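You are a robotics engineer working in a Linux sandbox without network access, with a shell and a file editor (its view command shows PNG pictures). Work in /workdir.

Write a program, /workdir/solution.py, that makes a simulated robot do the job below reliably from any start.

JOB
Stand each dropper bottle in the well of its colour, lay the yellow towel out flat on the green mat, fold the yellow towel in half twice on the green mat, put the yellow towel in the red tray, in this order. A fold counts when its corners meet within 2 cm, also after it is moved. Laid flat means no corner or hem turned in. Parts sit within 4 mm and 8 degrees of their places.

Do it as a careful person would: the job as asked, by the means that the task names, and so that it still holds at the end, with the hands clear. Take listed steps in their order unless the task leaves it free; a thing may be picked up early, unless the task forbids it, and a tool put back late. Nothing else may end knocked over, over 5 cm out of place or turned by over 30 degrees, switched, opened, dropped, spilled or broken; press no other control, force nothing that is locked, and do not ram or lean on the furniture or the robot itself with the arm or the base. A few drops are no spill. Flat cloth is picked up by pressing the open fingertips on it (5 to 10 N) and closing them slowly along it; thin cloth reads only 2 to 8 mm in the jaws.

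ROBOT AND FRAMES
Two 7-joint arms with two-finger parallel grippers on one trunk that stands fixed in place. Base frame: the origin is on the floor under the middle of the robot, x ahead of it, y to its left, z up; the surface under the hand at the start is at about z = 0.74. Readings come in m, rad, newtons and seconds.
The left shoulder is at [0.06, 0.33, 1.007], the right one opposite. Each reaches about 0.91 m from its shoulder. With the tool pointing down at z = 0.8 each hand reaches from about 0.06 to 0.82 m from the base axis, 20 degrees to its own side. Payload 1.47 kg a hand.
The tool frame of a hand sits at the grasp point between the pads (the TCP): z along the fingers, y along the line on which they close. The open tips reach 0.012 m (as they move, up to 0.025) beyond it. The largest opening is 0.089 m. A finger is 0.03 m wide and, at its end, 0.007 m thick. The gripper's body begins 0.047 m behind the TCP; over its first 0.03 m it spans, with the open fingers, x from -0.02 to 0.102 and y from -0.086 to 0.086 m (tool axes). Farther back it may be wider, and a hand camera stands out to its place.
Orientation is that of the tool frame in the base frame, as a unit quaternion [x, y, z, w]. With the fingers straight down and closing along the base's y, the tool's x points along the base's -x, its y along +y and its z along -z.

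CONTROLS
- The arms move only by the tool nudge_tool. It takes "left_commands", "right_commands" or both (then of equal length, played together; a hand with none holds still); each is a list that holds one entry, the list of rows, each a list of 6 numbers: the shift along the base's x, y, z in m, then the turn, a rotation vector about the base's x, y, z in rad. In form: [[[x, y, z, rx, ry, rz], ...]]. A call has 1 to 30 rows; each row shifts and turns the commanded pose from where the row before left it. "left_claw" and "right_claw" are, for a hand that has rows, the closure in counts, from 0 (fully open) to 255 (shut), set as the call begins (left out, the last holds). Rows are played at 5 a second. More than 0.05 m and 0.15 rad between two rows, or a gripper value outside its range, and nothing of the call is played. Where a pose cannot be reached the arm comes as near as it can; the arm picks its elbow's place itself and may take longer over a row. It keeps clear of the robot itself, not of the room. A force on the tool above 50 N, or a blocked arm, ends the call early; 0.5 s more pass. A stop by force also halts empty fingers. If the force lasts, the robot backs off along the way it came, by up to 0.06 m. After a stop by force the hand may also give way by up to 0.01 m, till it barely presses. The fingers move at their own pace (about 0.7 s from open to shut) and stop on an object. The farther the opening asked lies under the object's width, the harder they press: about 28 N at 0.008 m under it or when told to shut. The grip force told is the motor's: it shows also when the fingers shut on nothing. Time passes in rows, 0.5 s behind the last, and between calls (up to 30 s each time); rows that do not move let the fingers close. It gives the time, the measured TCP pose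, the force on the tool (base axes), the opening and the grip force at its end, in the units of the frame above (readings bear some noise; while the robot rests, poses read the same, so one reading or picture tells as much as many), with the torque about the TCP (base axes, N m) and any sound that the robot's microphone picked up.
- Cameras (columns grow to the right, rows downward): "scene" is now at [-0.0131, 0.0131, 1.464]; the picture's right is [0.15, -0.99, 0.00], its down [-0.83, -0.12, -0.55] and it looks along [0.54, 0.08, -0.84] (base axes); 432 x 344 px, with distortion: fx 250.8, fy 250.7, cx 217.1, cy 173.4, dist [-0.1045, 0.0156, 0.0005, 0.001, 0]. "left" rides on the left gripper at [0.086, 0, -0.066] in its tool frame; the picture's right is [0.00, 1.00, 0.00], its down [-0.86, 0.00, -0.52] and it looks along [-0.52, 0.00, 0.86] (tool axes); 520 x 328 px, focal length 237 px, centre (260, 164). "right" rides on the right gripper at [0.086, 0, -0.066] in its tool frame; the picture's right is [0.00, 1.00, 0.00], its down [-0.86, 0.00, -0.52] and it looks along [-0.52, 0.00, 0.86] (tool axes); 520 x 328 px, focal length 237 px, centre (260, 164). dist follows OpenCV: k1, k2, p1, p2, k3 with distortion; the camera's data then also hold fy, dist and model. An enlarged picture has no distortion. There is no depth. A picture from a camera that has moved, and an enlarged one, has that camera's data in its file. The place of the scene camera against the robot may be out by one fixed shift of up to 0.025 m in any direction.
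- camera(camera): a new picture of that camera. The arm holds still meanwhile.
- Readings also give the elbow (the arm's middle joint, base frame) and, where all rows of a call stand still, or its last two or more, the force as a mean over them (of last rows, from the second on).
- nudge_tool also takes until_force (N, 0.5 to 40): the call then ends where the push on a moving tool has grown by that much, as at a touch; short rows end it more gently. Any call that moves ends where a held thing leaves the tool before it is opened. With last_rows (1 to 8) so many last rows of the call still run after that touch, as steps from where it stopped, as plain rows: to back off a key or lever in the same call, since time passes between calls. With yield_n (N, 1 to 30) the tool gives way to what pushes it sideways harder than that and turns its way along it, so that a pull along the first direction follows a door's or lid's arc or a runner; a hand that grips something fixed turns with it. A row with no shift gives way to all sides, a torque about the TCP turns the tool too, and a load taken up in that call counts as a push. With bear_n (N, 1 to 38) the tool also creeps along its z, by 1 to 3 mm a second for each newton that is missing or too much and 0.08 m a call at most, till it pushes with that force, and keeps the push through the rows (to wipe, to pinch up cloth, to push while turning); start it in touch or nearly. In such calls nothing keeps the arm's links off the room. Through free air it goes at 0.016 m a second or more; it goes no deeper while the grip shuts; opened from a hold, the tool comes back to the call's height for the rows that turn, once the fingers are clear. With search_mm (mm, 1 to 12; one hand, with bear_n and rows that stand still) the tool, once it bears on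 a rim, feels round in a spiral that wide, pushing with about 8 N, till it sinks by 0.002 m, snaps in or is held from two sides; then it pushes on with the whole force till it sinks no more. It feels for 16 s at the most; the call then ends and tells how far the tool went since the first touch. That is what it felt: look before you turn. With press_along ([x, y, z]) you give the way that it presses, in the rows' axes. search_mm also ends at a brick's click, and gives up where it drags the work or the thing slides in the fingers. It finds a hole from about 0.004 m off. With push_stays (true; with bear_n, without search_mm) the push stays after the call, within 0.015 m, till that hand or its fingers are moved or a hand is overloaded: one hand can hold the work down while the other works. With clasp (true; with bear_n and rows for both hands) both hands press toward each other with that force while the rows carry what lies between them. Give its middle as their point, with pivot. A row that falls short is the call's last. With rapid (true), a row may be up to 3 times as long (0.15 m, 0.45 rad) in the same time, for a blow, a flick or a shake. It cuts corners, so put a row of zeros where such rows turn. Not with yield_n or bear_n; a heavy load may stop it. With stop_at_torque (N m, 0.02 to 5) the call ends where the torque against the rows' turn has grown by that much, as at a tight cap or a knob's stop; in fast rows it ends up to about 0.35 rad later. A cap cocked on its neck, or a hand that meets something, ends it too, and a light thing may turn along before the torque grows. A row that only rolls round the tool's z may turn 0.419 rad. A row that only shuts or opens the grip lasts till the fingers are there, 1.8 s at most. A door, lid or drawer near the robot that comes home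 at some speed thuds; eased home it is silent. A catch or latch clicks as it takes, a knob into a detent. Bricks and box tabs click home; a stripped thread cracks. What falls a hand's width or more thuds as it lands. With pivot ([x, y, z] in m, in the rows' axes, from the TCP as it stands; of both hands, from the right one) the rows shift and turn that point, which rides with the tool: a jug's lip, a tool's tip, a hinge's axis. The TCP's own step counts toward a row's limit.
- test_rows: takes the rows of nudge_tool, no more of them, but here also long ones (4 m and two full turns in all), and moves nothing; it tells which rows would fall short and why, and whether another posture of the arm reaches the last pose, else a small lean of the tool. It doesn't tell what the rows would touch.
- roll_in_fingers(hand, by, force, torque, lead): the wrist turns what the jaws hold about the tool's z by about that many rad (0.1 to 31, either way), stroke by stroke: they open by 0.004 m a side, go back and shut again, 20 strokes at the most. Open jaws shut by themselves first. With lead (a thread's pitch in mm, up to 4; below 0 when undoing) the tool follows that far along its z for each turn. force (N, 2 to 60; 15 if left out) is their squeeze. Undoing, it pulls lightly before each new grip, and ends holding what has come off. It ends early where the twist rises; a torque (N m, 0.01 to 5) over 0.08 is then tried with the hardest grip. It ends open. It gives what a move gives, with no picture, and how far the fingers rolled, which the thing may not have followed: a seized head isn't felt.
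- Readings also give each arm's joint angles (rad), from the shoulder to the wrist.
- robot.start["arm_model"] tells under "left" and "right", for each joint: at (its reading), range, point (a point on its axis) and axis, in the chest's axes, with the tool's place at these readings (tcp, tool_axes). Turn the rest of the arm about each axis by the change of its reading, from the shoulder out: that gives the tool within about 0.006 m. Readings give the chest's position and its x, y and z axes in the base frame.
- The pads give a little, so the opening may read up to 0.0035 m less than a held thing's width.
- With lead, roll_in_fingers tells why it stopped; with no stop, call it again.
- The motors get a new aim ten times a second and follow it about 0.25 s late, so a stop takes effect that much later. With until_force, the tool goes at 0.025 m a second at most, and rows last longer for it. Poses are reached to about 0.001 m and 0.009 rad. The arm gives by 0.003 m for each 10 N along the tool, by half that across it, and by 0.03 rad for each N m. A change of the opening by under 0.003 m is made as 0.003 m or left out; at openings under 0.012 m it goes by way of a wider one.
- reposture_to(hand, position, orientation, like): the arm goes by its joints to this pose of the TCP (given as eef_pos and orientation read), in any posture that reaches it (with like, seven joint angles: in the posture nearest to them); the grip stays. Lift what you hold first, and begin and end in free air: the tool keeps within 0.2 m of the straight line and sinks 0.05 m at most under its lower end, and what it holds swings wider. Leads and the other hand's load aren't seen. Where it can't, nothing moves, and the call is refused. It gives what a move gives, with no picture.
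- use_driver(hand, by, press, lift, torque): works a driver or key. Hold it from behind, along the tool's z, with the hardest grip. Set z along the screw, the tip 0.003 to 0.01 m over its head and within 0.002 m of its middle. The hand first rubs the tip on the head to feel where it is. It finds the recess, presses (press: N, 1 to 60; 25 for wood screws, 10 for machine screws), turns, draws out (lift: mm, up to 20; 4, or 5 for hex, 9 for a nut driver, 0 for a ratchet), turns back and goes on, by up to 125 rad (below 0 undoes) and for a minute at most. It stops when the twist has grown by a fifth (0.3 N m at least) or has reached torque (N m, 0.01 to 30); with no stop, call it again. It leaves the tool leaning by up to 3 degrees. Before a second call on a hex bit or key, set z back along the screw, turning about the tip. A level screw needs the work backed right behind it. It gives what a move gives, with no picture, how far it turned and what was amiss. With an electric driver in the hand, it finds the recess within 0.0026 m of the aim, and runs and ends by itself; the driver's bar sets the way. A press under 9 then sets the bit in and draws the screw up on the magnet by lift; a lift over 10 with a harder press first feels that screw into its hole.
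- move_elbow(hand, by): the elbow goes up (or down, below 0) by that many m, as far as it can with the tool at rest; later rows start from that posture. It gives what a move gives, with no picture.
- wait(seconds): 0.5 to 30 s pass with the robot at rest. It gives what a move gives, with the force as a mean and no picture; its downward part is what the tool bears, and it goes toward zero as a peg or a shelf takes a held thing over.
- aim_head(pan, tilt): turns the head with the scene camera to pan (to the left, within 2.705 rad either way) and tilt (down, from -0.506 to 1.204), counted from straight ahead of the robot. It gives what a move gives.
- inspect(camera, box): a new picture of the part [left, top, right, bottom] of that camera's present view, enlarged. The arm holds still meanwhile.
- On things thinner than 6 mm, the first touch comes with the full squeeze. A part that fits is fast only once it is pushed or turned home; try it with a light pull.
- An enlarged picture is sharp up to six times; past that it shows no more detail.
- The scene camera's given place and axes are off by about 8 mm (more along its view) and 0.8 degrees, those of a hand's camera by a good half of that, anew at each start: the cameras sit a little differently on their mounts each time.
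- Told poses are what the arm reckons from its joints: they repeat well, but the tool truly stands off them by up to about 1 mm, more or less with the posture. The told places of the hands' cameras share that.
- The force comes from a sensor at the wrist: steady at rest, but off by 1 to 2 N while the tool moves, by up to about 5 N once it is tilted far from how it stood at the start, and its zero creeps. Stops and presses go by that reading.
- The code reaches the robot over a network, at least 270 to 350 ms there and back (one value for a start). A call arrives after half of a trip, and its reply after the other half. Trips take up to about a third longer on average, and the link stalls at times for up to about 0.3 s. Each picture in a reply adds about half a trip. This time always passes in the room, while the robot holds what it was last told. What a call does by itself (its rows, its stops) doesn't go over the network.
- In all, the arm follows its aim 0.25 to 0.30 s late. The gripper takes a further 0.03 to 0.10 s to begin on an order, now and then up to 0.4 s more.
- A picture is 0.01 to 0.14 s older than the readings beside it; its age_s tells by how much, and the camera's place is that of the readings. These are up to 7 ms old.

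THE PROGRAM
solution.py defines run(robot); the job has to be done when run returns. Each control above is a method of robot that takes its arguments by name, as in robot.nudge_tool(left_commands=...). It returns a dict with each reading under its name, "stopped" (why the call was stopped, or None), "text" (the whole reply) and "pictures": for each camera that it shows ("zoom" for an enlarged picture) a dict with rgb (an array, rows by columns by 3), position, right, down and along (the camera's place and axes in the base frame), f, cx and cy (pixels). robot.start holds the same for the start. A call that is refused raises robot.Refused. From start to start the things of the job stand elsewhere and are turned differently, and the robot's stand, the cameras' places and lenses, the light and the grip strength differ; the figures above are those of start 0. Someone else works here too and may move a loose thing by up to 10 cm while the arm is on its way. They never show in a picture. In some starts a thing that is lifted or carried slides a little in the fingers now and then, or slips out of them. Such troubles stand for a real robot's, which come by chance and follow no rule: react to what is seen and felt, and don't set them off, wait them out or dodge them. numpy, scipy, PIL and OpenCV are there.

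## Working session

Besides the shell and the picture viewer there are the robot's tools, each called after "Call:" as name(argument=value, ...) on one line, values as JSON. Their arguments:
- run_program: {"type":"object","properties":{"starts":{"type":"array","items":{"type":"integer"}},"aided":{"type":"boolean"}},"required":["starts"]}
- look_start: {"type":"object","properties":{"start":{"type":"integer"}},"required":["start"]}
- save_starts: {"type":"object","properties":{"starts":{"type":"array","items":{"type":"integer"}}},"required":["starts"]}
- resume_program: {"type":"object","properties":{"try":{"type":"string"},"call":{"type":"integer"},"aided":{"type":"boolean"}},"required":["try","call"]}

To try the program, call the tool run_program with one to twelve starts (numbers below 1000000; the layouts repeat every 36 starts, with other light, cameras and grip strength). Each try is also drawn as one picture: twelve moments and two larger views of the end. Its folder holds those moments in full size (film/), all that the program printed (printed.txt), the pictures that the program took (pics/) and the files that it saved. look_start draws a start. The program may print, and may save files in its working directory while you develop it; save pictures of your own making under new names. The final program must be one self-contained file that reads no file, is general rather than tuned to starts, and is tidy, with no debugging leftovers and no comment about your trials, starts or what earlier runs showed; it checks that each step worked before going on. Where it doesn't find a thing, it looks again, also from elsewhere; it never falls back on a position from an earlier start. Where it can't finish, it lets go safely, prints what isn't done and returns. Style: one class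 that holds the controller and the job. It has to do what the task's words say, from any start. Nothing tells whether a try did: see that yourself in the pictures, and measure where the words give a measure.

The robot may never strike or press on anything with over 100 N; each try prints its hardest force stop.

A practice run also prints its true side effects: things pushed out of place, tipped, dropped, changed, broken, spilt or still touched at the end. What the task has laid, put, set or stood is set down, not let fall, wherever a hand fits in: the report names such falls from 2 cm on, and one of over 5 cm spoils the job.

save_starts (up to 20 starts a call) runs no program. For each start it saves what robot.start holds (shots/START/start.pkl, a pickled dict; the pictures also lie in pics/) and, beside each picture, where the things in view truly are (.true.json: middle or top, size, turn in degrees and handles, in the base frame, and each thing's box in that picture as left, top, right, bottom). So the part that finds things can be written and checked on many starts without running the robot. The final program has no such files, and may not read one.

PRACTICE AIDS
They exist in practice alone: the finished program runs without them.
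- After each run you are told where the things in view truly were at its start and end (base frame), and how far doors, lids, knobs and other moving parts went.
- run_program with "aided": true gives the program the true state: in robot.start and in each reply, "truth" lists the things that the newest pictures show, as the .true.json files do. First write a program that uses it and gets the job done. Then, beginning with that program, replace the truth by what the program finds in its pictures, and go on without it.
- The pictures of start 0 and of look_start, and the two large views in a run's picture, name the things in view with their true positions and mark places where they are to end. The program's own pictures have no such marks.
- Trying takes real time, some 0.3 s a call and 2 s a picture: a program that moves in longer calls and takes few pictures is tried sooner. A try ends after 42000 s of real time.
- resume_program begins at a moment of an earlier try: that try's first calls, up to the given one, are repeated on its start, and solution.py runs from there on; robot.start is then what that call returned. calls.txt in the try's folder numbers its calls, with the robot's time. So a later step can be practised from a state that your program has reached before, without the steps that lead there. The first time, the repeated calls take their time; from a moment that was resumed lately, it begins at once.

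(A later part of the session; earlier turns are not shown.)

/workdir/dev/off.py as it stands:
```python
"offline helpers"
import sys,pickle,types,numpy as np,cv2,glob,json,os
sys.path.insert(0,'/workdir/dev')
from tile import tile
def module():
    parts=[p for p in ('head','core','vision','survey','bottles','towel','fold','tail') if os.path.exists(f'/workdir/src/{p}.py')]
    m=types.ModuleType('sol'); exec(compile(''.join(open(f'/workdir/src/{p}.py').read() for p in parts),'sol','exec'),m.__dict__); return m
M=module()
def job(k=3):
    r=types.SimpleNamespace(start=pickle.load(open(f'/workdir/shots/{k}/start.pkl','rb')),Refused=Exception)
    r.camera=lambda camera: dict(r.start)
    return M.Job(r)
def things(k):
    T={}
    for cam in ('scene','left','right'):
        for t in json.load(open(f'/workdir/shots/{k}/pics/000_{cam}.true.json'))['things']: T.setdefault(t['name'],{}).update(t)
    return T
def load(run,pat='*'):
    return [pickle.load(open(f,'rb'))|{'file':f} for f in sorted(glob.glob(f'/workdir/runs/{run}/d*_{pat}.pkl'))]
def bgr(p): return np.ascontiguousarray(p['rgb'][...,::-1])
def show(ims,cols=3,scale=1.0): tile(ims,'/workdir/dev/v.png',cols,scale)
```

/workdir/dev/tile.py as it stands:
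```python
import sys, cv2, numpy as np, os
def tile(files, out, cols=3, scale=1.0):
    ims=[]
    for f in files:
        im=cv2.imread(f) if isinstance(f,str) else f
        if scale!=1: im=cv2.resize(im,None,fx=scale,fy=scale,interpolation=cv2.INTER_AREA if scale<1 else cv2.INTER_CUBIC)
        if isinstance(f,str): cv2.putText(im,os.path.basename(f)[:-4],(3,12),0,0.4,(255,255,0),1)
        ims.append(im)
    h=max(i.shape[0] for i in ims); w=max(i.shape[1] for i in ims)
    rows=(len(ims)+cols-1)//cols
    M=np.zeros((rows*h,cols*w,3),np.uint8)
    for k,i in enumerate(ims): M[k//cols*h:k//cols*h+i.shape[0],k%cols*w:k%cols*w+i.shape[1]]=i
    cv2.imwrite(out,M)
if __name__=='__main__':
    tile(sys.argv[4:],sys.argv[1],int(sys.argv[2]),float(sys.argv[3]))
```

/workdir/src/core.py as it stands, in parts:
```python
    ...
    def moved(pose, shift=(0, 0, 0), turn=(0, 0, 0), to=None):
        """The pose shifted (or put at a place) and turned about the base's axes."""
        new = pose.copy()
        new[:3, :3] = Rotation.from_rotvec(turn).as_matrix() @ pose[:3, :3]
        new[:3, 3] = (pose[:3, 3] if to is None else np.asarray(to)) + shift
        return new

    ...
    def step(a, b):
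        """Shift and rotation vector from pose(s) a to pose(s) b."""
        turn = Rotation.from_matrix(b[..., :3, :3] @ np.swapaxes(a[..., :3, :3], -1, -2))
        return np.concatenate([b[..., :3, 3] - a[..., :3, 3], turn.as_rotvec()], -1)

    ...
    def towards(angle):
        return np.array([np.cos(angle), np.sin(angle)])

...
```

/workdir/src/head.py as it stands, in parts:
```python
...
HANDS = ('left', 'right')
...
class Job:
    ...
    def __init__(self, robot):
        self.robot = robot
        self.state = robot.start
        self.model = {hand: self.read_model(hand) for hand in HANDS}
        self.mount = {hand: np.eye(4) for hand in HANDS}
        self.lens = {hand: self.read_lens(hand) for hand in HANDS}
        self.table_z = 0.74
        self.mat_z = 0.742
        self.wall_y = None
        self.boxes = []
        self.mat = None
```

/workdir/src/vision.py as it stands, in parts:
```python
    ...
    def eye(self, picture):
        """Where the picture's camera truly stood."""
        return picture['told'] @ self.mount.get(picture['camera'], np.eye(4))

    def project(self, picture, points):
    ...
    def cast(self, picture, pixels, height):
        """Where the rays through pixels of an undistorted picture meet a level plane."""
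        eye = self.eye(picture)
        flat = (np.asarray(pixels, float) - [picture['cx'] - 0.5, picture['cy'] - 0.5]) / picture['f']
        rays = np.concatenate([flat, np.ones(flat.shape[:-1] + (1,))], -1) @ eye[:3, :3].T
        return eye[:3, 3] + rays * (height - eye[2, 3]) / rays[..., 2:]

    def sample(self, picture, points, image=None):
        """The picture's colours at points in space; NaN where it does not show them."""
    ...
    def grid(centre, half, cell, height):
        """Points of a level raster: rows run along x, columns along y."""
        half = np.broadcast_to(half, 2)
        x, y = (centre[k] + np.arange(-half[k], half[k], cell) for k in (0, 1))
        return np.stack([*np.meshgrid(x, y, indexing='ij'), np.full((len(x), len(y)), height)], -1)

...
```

View /workdir/dev/v.png

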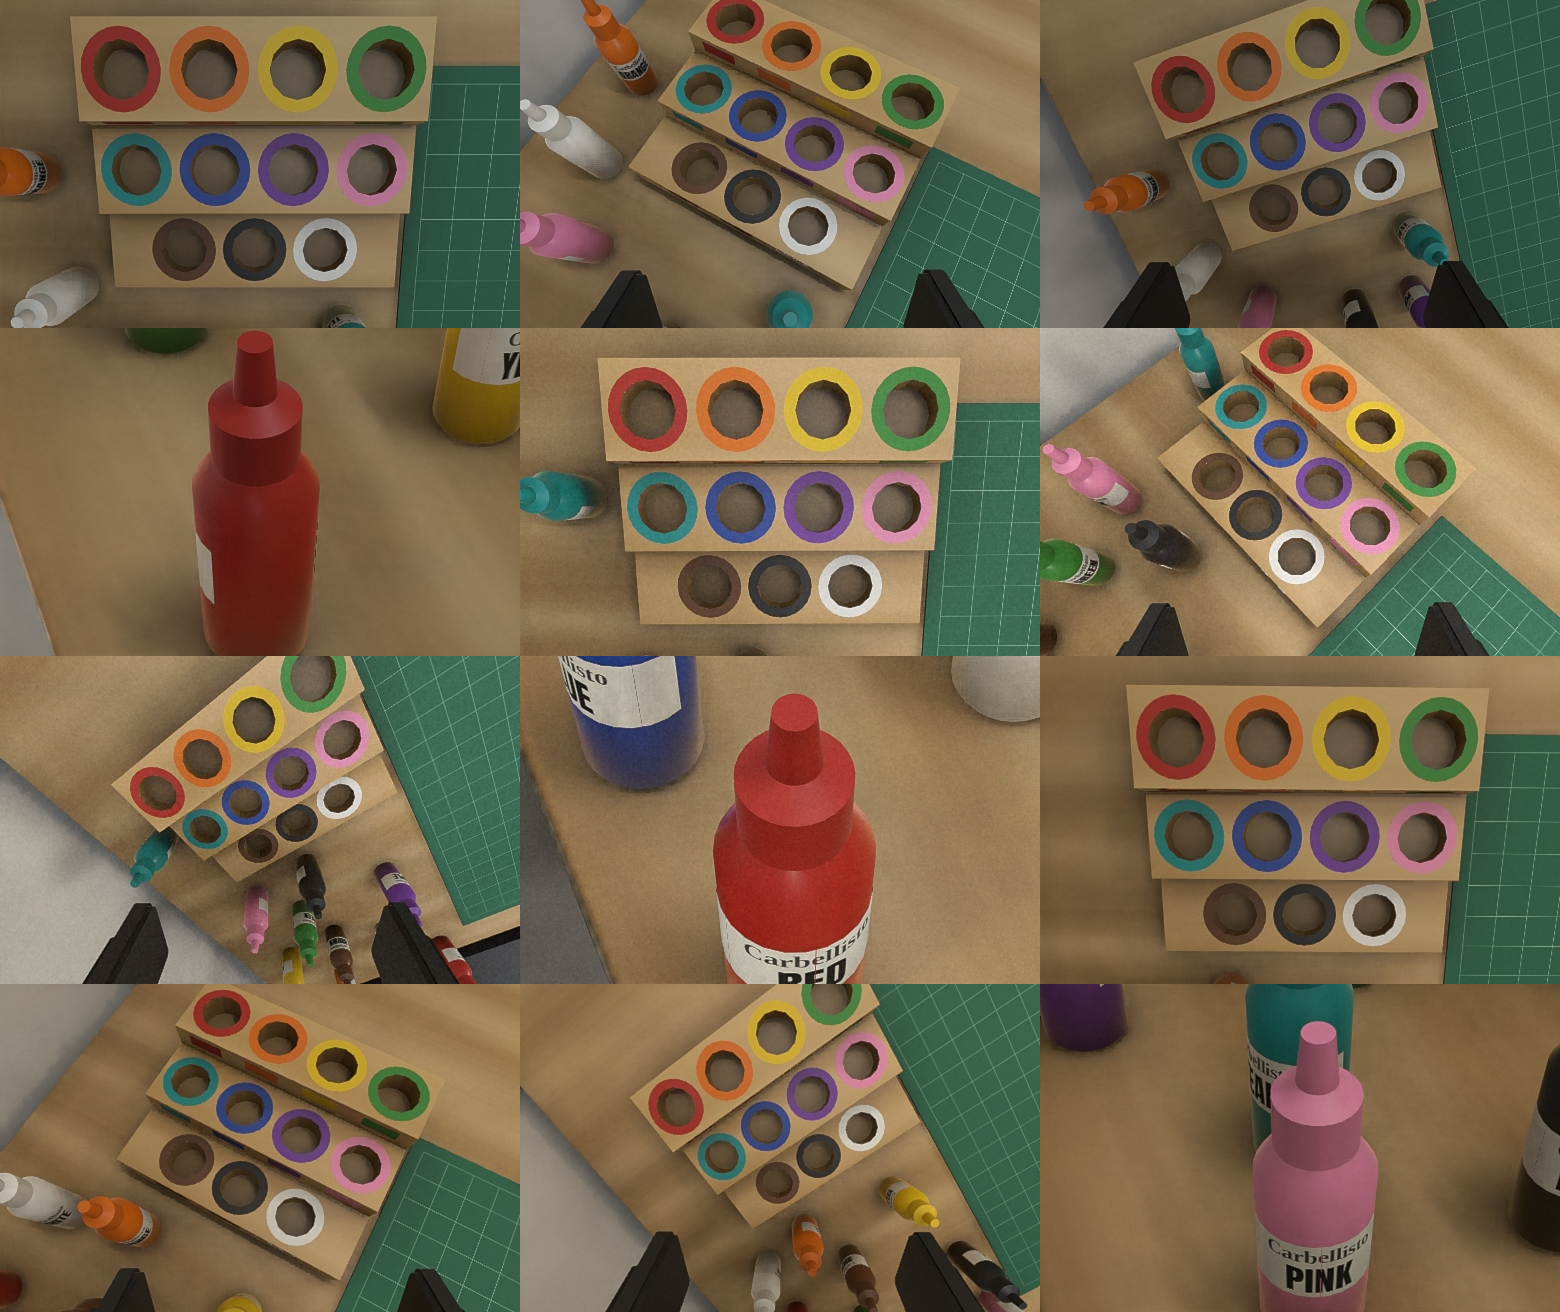

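```bash
cd /workdir; cat > src/survey.py <<'E'

    # ----------------------------------------------------------------- survey

    @staticmethod
    def ratio(colours, a, b):
        """How much one colour channel outweighs another, from -1 to 1."""
        return (colours[..., a] - colours[..., b]) / (colours[..., a] + colours[..., b] + 6)

    @staticmethod
    def largest(mask):
        """The largest patch of a mask, its holes filled."""
        labels, count = ndimage.label(mask)
        if not count:
            return mask
        return ndimage.binary_fill_holes(labels == 1 + np.argmax(np.bincount(labels.ravel())[1:]))

    @staticmethod
    def rectangle(points):
        """Centre, sides and yaw (within 45 degrees) of the least rectangle around points."""
        centre, sides, angle = cv2.minAreaRect(np.float32(points[:, :2] * 1000))
        quarters = round(angle / 90)
        sides = sides[::-1] if quarters % 2 else sides
        return np.array(centre) / 1000, np.array(sides) / 1000, np.radians(angle - 90 * quarters)

    def spot_mat(self, picture):
        """Finds the mat, and the table's left edge behind which the wall stands, roughly."""
        points = self.grid([0.6, 0.1], [0.55, 0.7], 0.004, self.mat_z)
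        colours = self.sample(picture, points)
        green = (self.ratio(colours, GREEN, RED) > 0.12) & (self.ratio(colours, GREEN, BLUE) > -0.02)
        green = self.largest(ndimage.binary_opening(ndimage.binary_closing(green), iterations=3))
        if green.sum() * 0.004 ** 2 < 0.04:
            return False
        self.mat, self.mat_size, self.mat_yaw = self.rectangle(points[green])
        return True

    def mat_edges(self, picture, reach):
        """Pixels on the mat's four edges, and for each the number of its edge."""
        found, sides = [], []
        across = np.arange(-reach - 0.006, reach + 0.006, 0.0005)
        for side in range(4):
            out = self.towards(self.mat_yaw + side * np.pi / 2)
            along = np.linspace(-0.47, 0.47, 30)[:, None] * self.mat_size[1 - side % 2] * [-out[1], out[0]]
            places = (self.mat + along)[:, None] + (self.mat_size[side % 2] / 2 + across)[:, None] * out
            points = np.concatenate([places, np.full(places.shape[:2] + (1,), self.mat_z)], -1)
            for line, colours in zip(points, self.sample(picture, points)):
                green = np.nan_to_num(self.ratio(colours, GREEN, RED))
                k = 12 + np.argmax(np.convolve(green, np.repeat([-1, 1], 12), 'valid')[:-1])
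                inner, outer = colours[k - 12:k - 6].mean(0), colours[k + 6:k + 12].mean(0)
                if (self.ratio(inner, GREEN, RED) > 0.1 and outer[RED] > 1.5 * inner[RED]
                        and -0.25 < self.ratio(outer, GREEN, RED) < -0.02):
                    share = (outer[RED] - colours[k - 6:k + 6, RED]) / (outer[RED] - inner[RED])
                    offset = np.clip(share, 0, 1).sum() - 6.5
                    found.append(self.project(picture, line[k] + offset * (line[1] - line[0])))
                    sides.append(side)
        return np.reshape(found, (-1, 2)), np.array(sides, int)

    def calibrate(self, pictures):
        """Fits the mat and how the hand cameras truly sit to the mat's edges in all pictures."""
        def adopt(values):
            self.mat, self.mat_size, self.mat_yaw, self.mat_z = values[:2], values[2:4], values[4], values[5]
            for hand, error in zip(HANDS, values[6:].reshape(2, 6)):
                self.mount[hand] = self.moved(np.eye(4), error[:3], error[3:])

        def misfit(values):
            adopt(values)
            errors = [values[6:] / np.tile(np.repeat([0.005, 0.008], 3), 2), [(values[5] - guess) / 0.02]]
            for picture, (pixels, sides) in zip(pictures, edges):
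                points = self.cast(picture, pixels, self.mat_z)
                out = self.towards(self.mat_yaw + sides * np.pi / 2).T
                errors.append((((points[:, :2] - self.mat) * out).sum(1) - self.mat_size[sides % 2] / 2) / 0.002)
            return np.concatenate(errors)

        guess = self.mat_z
        values = np.r_[self.mat, self.mat_size, self.mat_yaw, self.mat_z, np.zeros(12)]
        for reach in (0.045, 0.012, 0.004):
            edges = [self.mat_edges(picture, reach) for picture in pictures]
            fit = least_squares(misfit, values, loss='soft_l1', f_scale=0.5, x_scale=0.01)
            values = fit.x
            adopt(values)
        self.table_z = self.mat_z - 0.002
        return np.median(np.abs(fit.fun[13:])) * 0.002 if len(fit.fun) > 60 else np.inf
E
sed -i 's/^UP = .*/&\nRED, GREEN, BLUE = range(3)/' src/head.py
sed -i 's/^        self.mat = None/        self.mat = self.mat_size = self.mat_yaw = None/' src/head.py
cat > dev/t.py <<'E'
from off import *
import time
np.set_printoptions(precision=4,suppress=True,linewidth=170)
for k in (5,18,23):
    D=load(f'007_start{k}'); tr=np.array(D[0]['truth']['green mat']['top'])
    for sub in ([0,1,2,3,4,5],[0,1,2,3],[0,1,3],[0,2,3,5]):
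        j=job(k); j.spot_mat(D[0]['pic']); r=j.mat-tr[:2]
        P=[d['pic'] for d in D if 'mat_' in d['file']]; P=[P[i] for i in sub]+[P[6+i] for i in sub]
        t=time.time(); e=j.calibrate(P)
        print(k,sub,'rough',r,'err',j.mat-tr[:2],'z %.4f'%j.mat_z,j.mat_size,'yaw %.4f res %.5f t %.1f'%(j.mat_yaw,e,time.time()-t))
        print('     ',*[j.step(np.eye(4),j.mount[h]) for h in M.HANDS])
E
cd dev; python3 t.py
```

```text
Traceback (most recent call last):
  File "/workdir/dev/t.py", line 8, in <module>
    P=[d['pic'] for d in D if 'mat_' in d['file']]; P=[P[i] for i in sub]+[P[6+i] for i in sub]
                                                                           ~^^^^^
IndexError: list index out of range
```

```bash
cd /workdir/dev; grep -c "view True" ../runs/007_start{5,18,23}/log.txt; grep -B1 -A0 "False" ../runs/007_start{5,18,23}/log.txt | cut -c1-200; sed -i "s/P=\[d\['pic'\].*/P=[[d['pic'] for d in D if 'mat_'+h in d['file']] for h in M.HANDS]; P=[p[i] for p in P for i in sub if i<len(p)]/" t.py; python3 t.py
```

```text
../runs/007_start5/log.txt:10
../runs/007_start18/log.txt:12
../runs/007_start23/log.txt:12
../runs/007_start5/log.txt-   plan FAILED [('right', 1)] best {'right': [132.6, 132.7]}
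../runs/007_start5/log.txt:[13 t=27 r=73] view False | r [0.4049, 0.0852, 1.0117] F[-0.2, 0.4, 0.3] w0.0888
--
../runs/007_start5/log.txt-   plan FAILED [('left', 1)] best {'left': [133.0, 133.1]}
../runs/007_start5/log.txt:[29 t=60 r=171] view False | l [0.4049, 0.0863, 1.0113] F[-0.2, -0.1, 0.0] w0.0888
5 [0, 1, 2, 3, 4, 5] rough [-0.004 -0.013] err [-0.0002 -0.0002] z 0.7418 [0.3583 0.3584] yaw -0.0014 res 0.00022 t 0.4
      [-0.0002 -0.0026  0.0017  0.0028  0.0007  0.0053] [-0.0027 -0.0015 -0.0048  0.0013  0.0056  0.0076]
5 [0, 1, 2, 3] rough [-0.004 -0.013] err [-0.0002 -0.0001] z 0.7422 [0.3581 0.3582] yaw 0.0003 res 0.00017 t 0.4
      [ 0.0005 -0.0033  0.0013  0.0011 -0.0004  0.0033] [-0.0023  0.0005 -0.0044  0.0049  0.0048  0.0061]
5 [0, 1, 3] rough [-0.004 -0.013] err [-0.0004  0.    ] z 0.7422 [0.3577 0.358 ] yaw -0.0004 res 0.00016 t 0.3
      [ 0.0004 -0.0033  0.0015  0.0009 -0.0005  0.0039] [-0.0027  0.0006 -0.0041  0.005   0.0051  0.007 ]
5 [0, 2, 3, 5] rough [-0.004 -0.013] err [-0.0001 -0.0001] z 0.7421 [0.3581 0.3581] yaw -0.0003 res 0.00017 t 0.3
      [ 0.0003 -0.0036  0.0014  0.001  -0.0003  0.0041] [-0.0022  0.0006 -0.0042  0.0052  0.0045  0.0065]
18 [0, 1, 2, 3, 4, 5] rough [-0.04  -0.009] err [ 0.0002 -0.0008] z 0.7414 [0.3577 0.3579] yaw -0.0002 res 0.00032 t 0.7
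      [ 0.0033  0.002   0.006  -0.0076  0.0028  0.0028] [-0.0046 -0.0012 -0.003  -0.0039 -0.0041 -0.0048]
18 [0, 1, 2, 3] rough [-0.04  -0.009] err [ 0.0005 -0.0006] z 0.7417 [0.3564 0.3566] yaw -0.0031 res 0.00030 t 0.4
      [ 0.0028  0.0022  0.007  -0.0063  0.003   0.0052] [-0.0055 -0.0021 -0.0021 -0.0045 -0.003  -0.002 ]
18 [0, 1, 3] rough [-0.04  -0.009] err [-3.7707 -0.1543] z 0.7374 [-7.1855  0.3579] yaw -0.0010 res 0.00008 t 0.4
      [ 0.0041  0.0006  0.0012 -0.0041  0.0058  0.0025] [-0.0026 -0.001  -0.0007  0.0005 -0.0049 -0.0035]
18 [0, 2, 3, 5] rough [-0.04  -0.009] err [ 0.0003 -0.0008] z 0.7424 [0.3567 0.3571] yaw -0.0008 res 0.00029 t 0.4
      [ 0.0029  0.0015  0.0057 -0.0082  0.0038  0.0036] [-0.004  -0.0019 -0.0033 -0.0045 -0.0056 -0.0043]
23 [0, 1, 2, 3, 4, 5] rough [-0.02   0.013] err [-0.0005 -0.0002] z 0.7423 [0.3535 0.3538] yaw 0.0094 res 0.00037 t 0.5
      [-0.0019 -0.0029  0.0059 -0.0034  0.0045 -0.0119] [-0.0024 -0.0022  0.0099  0.0072 -0.0044 -0.0098]
23 [0, 1, 2, 3] rough [-0.02   0.013] err [-0.0008 -0.0001] z 0.7424 [0.3568 0.3572] yaw 0.0070 res 0.00031 t 0.4
      [-0.0012 -0.0013  0.0022 -0.0024  0.0027 -0.0095] [-0.0027 -0.0017  0.007   0.0066 -0.0045 -0.0079]
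23 [0, 1, 3] rough [-0.02   0.013] err [-0.0007 -0.0005] z 0.7422 [0.3569 0.357 ] yaw 0.0074 res 0.00028 t 0.3
      [-0.0007 -0.0007  0.0025 -0.0016  0.0025 -0.0096] [-0.0021 -0.0016  0.0073  0.0069 -0.0054 -0.0081]
23 [0, 2, 3, 5] rough [-0.02   0.013] err [-0.0005 -0.    ] z 0.7417 [0.3545 0.3546] yaw 0.0082 res 0.00034 t 0.4
      [-0.0008 -0.0023  0.0058 -0.0026  0.0019 -0.0106] [-0.0022 -0.0021  0.0098  0.0073 -0.0058 -0.0088]
```

```bash
cd /workdir/dev; cat > t.py <<'E'
from off import *
import time
from scipy.optimize import least_squares
np.set_printoptions(precision=4,suppress=True,linewidth=170)
for k in (5,18,23):
    D=load(f'007_start{k}'); tr=np.array(D[0]['truth']['green mat']['top'])
    j=job(k); j.spot_mat(D[0]['pic'])
    P=[d['pic'] for d in D if 'mat_' in d['file']]
    j.calibrate(P)
    P+=[d['pic'] for d in D if any(n in d['file'] for n in ('stand','bottle','tray','towel'))]
    E=[j.mat_edges(p,0.005) for p in P]
    print(k,[len(e[1]) for e in E],P[0]['f'],P[8]['f'],P[0]['cx'],P[0]['cy'])
    for useb,usef in ((0,0),(1,0),(1,1)):
        def f(v):
            for h,e in zip(M.HANDS,v[6:18].reshape(2,6)): j.mount[h]=j.moved(np.eye(4),e[:3],e[3:])
            out=[v[6:18]/np.tile(np.repeat([0.005,0.008],3),2),v[18:20]*(1 if useb else 1e3),v[20:22]*(10 if usef else 1e5)]
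            for p,(px,sd) in zip(P,E):
                i=M.HANDS.index(p['camera']); q=j.cast(dict(p,f=p['f']*(1+v[20+i])),px,v[5]); o=j.towards(v[4]+sd*np.pi/2).T
                rng=np.linalg.norm(q-p['told'][:3,3],axis=1)/p['f']
                out.append((((q[:,:2]-v[:2])*o).sum(1)-v[2+sd%2]/2+v[18+i]*rng)/0.001)
            return np.concatenate(out)
        r=least_squares(f,np.r_[j.mat,j.mat_size,0,0.742,np.zeros(16)],loss='soft_l1',f_scale=0.5,x_scale=0.01); v=r.x
        print('  ',useb,usef,v[:2]-tr[:2],v[2:6],'b',v[18:20],'f',v[20:],'res %.3f'%np.median(abs(r.fun[16:])),v[6:12])
E
python3 t.py
```

```text
5 [90, 81, 81, 80, 69, 90, 84, 83, 80, 69, 51, 45, 44, 31, 37, 60, 57, 52, 34] 237.2 237.2 260.0 164.0
   0 0 [-0.0001 -0.0001] [ 0.3601  0.3603 -0.0009  0.7421] b [-0.  0.] f [-0. -0.] res 0.251 [ 0.0004 -0.0026 -0.0004  0.0017 -0.0005  0.0043]
   1 0 [-0.0002 -0.0002] [ 0.3615  0.3617 -0.0008  0.7419] b [0.3124 0.491 ] f [-0.  0.] res 0.226 [-0.0001 -0.0025 -0.0005  0.002   0.0007  0.0043]
   1 1 [-0.0002 -0.0002] [ 0.3612  0.3614 -0.0008  0.7419] b [0.2077 0.4199] f [-0.0051  0.0012] res 0.208 [ 0.0002 -0.0025  0.0011  0.0021 -0.      0.0044]
18 [89, 93, 100, 109, 72, 72, 88, 92, 81, 108, 67, 69, 37, 46, 44, 30, 22, 60, 56, 51, 35] 237.2 237.2 260.0 164.0
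   0 0 [ 0.0004 -0.0006] [ 0.3597  0.3599 -0.0013  0.7417] b [-0.      0.0001] f [-0. -0.] res 0.335 [ 0.0028  0.0031  0.004  -0.0059  0.0034  0.0033]
   1 0 [ 0.0004 -0.0007] [ 0.3608  0.3609 -0.0013  0.7418] b [0.1872 0.4772] f [-0. -0.] res 0.294 [ 0.0026  0.0029  0.0036 -0.0065  0.0041  0.0033]
   1 1 [ 0.0004 -0.0007] [ 0.3598  0.36   -0.0013  0.742 ] b [-0.0879  0.1557] f [-0.0032 -0.0074] res 0.294 [ 0.0028  0.0028  0.0044 -0.0069  0.0035  0.0035]
23 [88, 85, 93, 109, 73, 63, 89, 95, 84, 108, 79, 68, 67, 50, 39, 29, 29, 55, 55, 45, 37] 237.2 237.2 260.0 164.0
   0 0 [-0.0005 -0.0004] [0.3584 0.3588 0.001  0.7424] b [ 0.0001 -0.    ] f [-0. -0.] res 0.370 [-0.0025 -0.0008  0.0017 -0.0015  0.004  -0.004 ]
   1 0 [-0.0005 -0.0003] [0.3621 0.3623 0.0007 0.7428] b [1.1515 0.8479] f [-0. -0.] res 0.337 [-0.0032 -0.001   0.0014 -0.0013  0.0057 -0.0042]
   1 1 [-0.0004 -0.0003] [0.3602 0.3605 0.0009 0.7431] b [0.6304 0.3338] f [-0.0077 -0.0073] res 0.340 [-0.0028 -0.0012  0.0036 -0.002   0.0049 -0.004 ]
```

```bash
cd /workdir/dev; cat > cal.py <<'E'
from off import *
np.set_printoptions(precision=4,suppress=True,linewidth=170)
def cal(k,run='007'):
    D=load(f'{run}_start{k}'); j=job(k); j.spot_mat(D[0]['pic'])
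    j.calibrate([d['pic'] for d in D[1:]])
    return j,D
E
cat > t.py <<'E'
from cal import *
from scipy.optimize import least_squares
for k in (5,18,23):
    j,D=cal(k); st=np.array(D[-1]['truth']['bottle stand']['centre']); print(k,j.mat,j.mat_size,j.mat_z)
    Z=[d['zoom'] for d in D if 'stand' in d['file']]
    W=np.array([[-.046,y,.764] for y in (-.041,0,.041)]+[[x,y,z] for x,z in ((0,.779),(.046,.794)) for y in (-.0615,-.0205,.0205,.0615)])+[st[0],st[1],0]
    out=[]
    for w in W:
        v=np.r_[w,0.018]
        for it in range(5):
            a=np.arange(32)*np.pi/16; rr=v[3]+np.linspace(-.0025,.0025,21)
            pts=v[:3]+np.stack([np.cos(a)[:,None]*rr,np.sin(a)[:,None]*rr,0*a[:,None]*rr],-1); E=[]
            for p in Z:
                c=j.sample(p,pts); ring=np.nanmedian(c[:,:3].reshape(-1,3),0); wood=np.nanmedian(c[:,-3:].reshape(-1,3),0)
                s=(c-wood)@(ring-wood)/((ring-wood)**2).sum(); ok=(s[:,:2].mean(1)>.6)&(abs(s[:,-2:].mean(1))<.3)
                r=rr[0]+(np.clip(s,0,1).sum(1)-.5)*(rr[1]-rr[0])
                E.append(j.project(p,v[:3]+np.c_[np.cos(a)*r,np.sin(a)*r,0*a])[ok])
            f=lambda v: np.concatenate([np.linalg.norm(j.cast(p,e,v[2])[:,:2]-v[:2],axis=1)-v[3] for p,e in zip(Z,E)])*1000
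            r=least_squares(f,v,loss='soft_l1',f_scale=.3,x_scale=.01); v=r.x
        out.append(np.r_[v-[st[0],st[1],0,0],np.median(abs(r.fun))])
    print(np.array(out))
# bottle profile
ims=[]
for k in (5,18,23):
    j,D=cal(k); d=D[-1]; B=np.array([t['centre'] for n,t in d['truth'].items() if 'dropper' in n]); b=B[np.argmin(B[:,1])]
    im=cv2.resize(bgr(d['zoom']),None,fx=2,fy=2,interpolation=cv2.INTER_CUBIC); a=np.linspace(0,2*np.pi,60)
    for h,r in ((0,.0125),(.044,.0125),(.050,.0085),(.062,.0085),(.065,.004),(.077,.003)):
        px=(j.project(d['zoom'],np.c_[b[0]+r*np.cos(a),b[1]+r*np.sin(a),0*a+.74+h])+.5)*2-.5
        for q in px: cv2.circle(im,tuple(np.round(q).astype(int)),1,(255,255,0),-1)
    ims.append(im[:,300:800])
show(ims,3)
E
python3 t.py 2>&1 | grep -v Warn
```

```text
5 [0.4098 0.0249] [0.3601 0.3603] 0.7420407804892084
[[-0.0464 -0.042   0.7639  0.0189  0.264 ]
 [-0.0456  0.0002  0.764   0.0188  0.2016]
 [-0.0457  0.042   0.7641  0.0188  0.208 ]
 [-0.0004 -0.063   0.7798  0.0188  0.2234]
 [ 0.0005 -0.0209  0.7799  0.019   0.1619]
 [ 0.0004  0.0211  0.7797  0.0189  0.211 ]
 [ 0.0003  0.063   0.7799  0.0188  0.1987]
 [ 0.0459 -0.0629  0.7958  0.0188  0.1121]
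 [ 0.0458 -0.0209  0.7959  0.0188  0.1482]
 [ 0.0458  0.021   0.7958  0.0189  0.1899]
 [ 0.046   0.0629  0.7957  0.0188  0.1291]]
18 [0.7104 0.0244] [0.3597 0.36  ] 0.7417183887605274
[[-0.0459 -0.0427  0.7641  0.0187  0.2995]
 [-0.0449 -0.0006  0.7637  0.0189  0.2936]
 [-0.0446  0.0412  0.7632  0.0191  0.328 ]
 [-0.0006 -0.0635  0.7805  0.0184  0.2859]
 [ 0.0007 -0.0217  0.78    0.0189  0.2358]
 [ 0.0006  0.0201  0.7796  0.0188  0.2391]
 [ 0.0006  0.0619  0.7794  0.0188  0.2962]
 [ 0.0458 -0.0635  0.7958  0.0188  0.1852]
 [ 0.0458 -0.0217  0.7958  0.0187  0.2277]
 [ 0.046   0.0203  0.7952  0.0189  0.2724]
 [ 0.0461  0.062   0.7953  0.0188  0.2515]]
23 [0.6595 0.0247] [0.3585 0.3588] 0.7423140079845675
[[-0.0468 -0.0429  0.7645  0.0185  0.3468]
 [-0.0458 -0.0011  0.7637  0.0189  0.2715]
 [-0.0458  0.041   0.7631  0.019   0.3062]
 [-0.0012 -0.0638  0.7803  0.0185  0.281 ]
 [-0.0001 -0.0218  0.7797  0.019   0.3229]
 [-0.0002  0.02    0.7793  0.0189  0.2827]
 [-0.0003  0.062   0.7788  0.0188  0.2836]
 [ 0.0455 -0.0637  0.7949  0.0188  0.3101]
 [ 0.0456 -0.0217  0.7948  0.0188  0.2429]
 [ 0.0456  0.0205  0.7942  0.019   0.2033]
 [ 0.0457  0.0625  0.794   0.0189  0.2252]]
```

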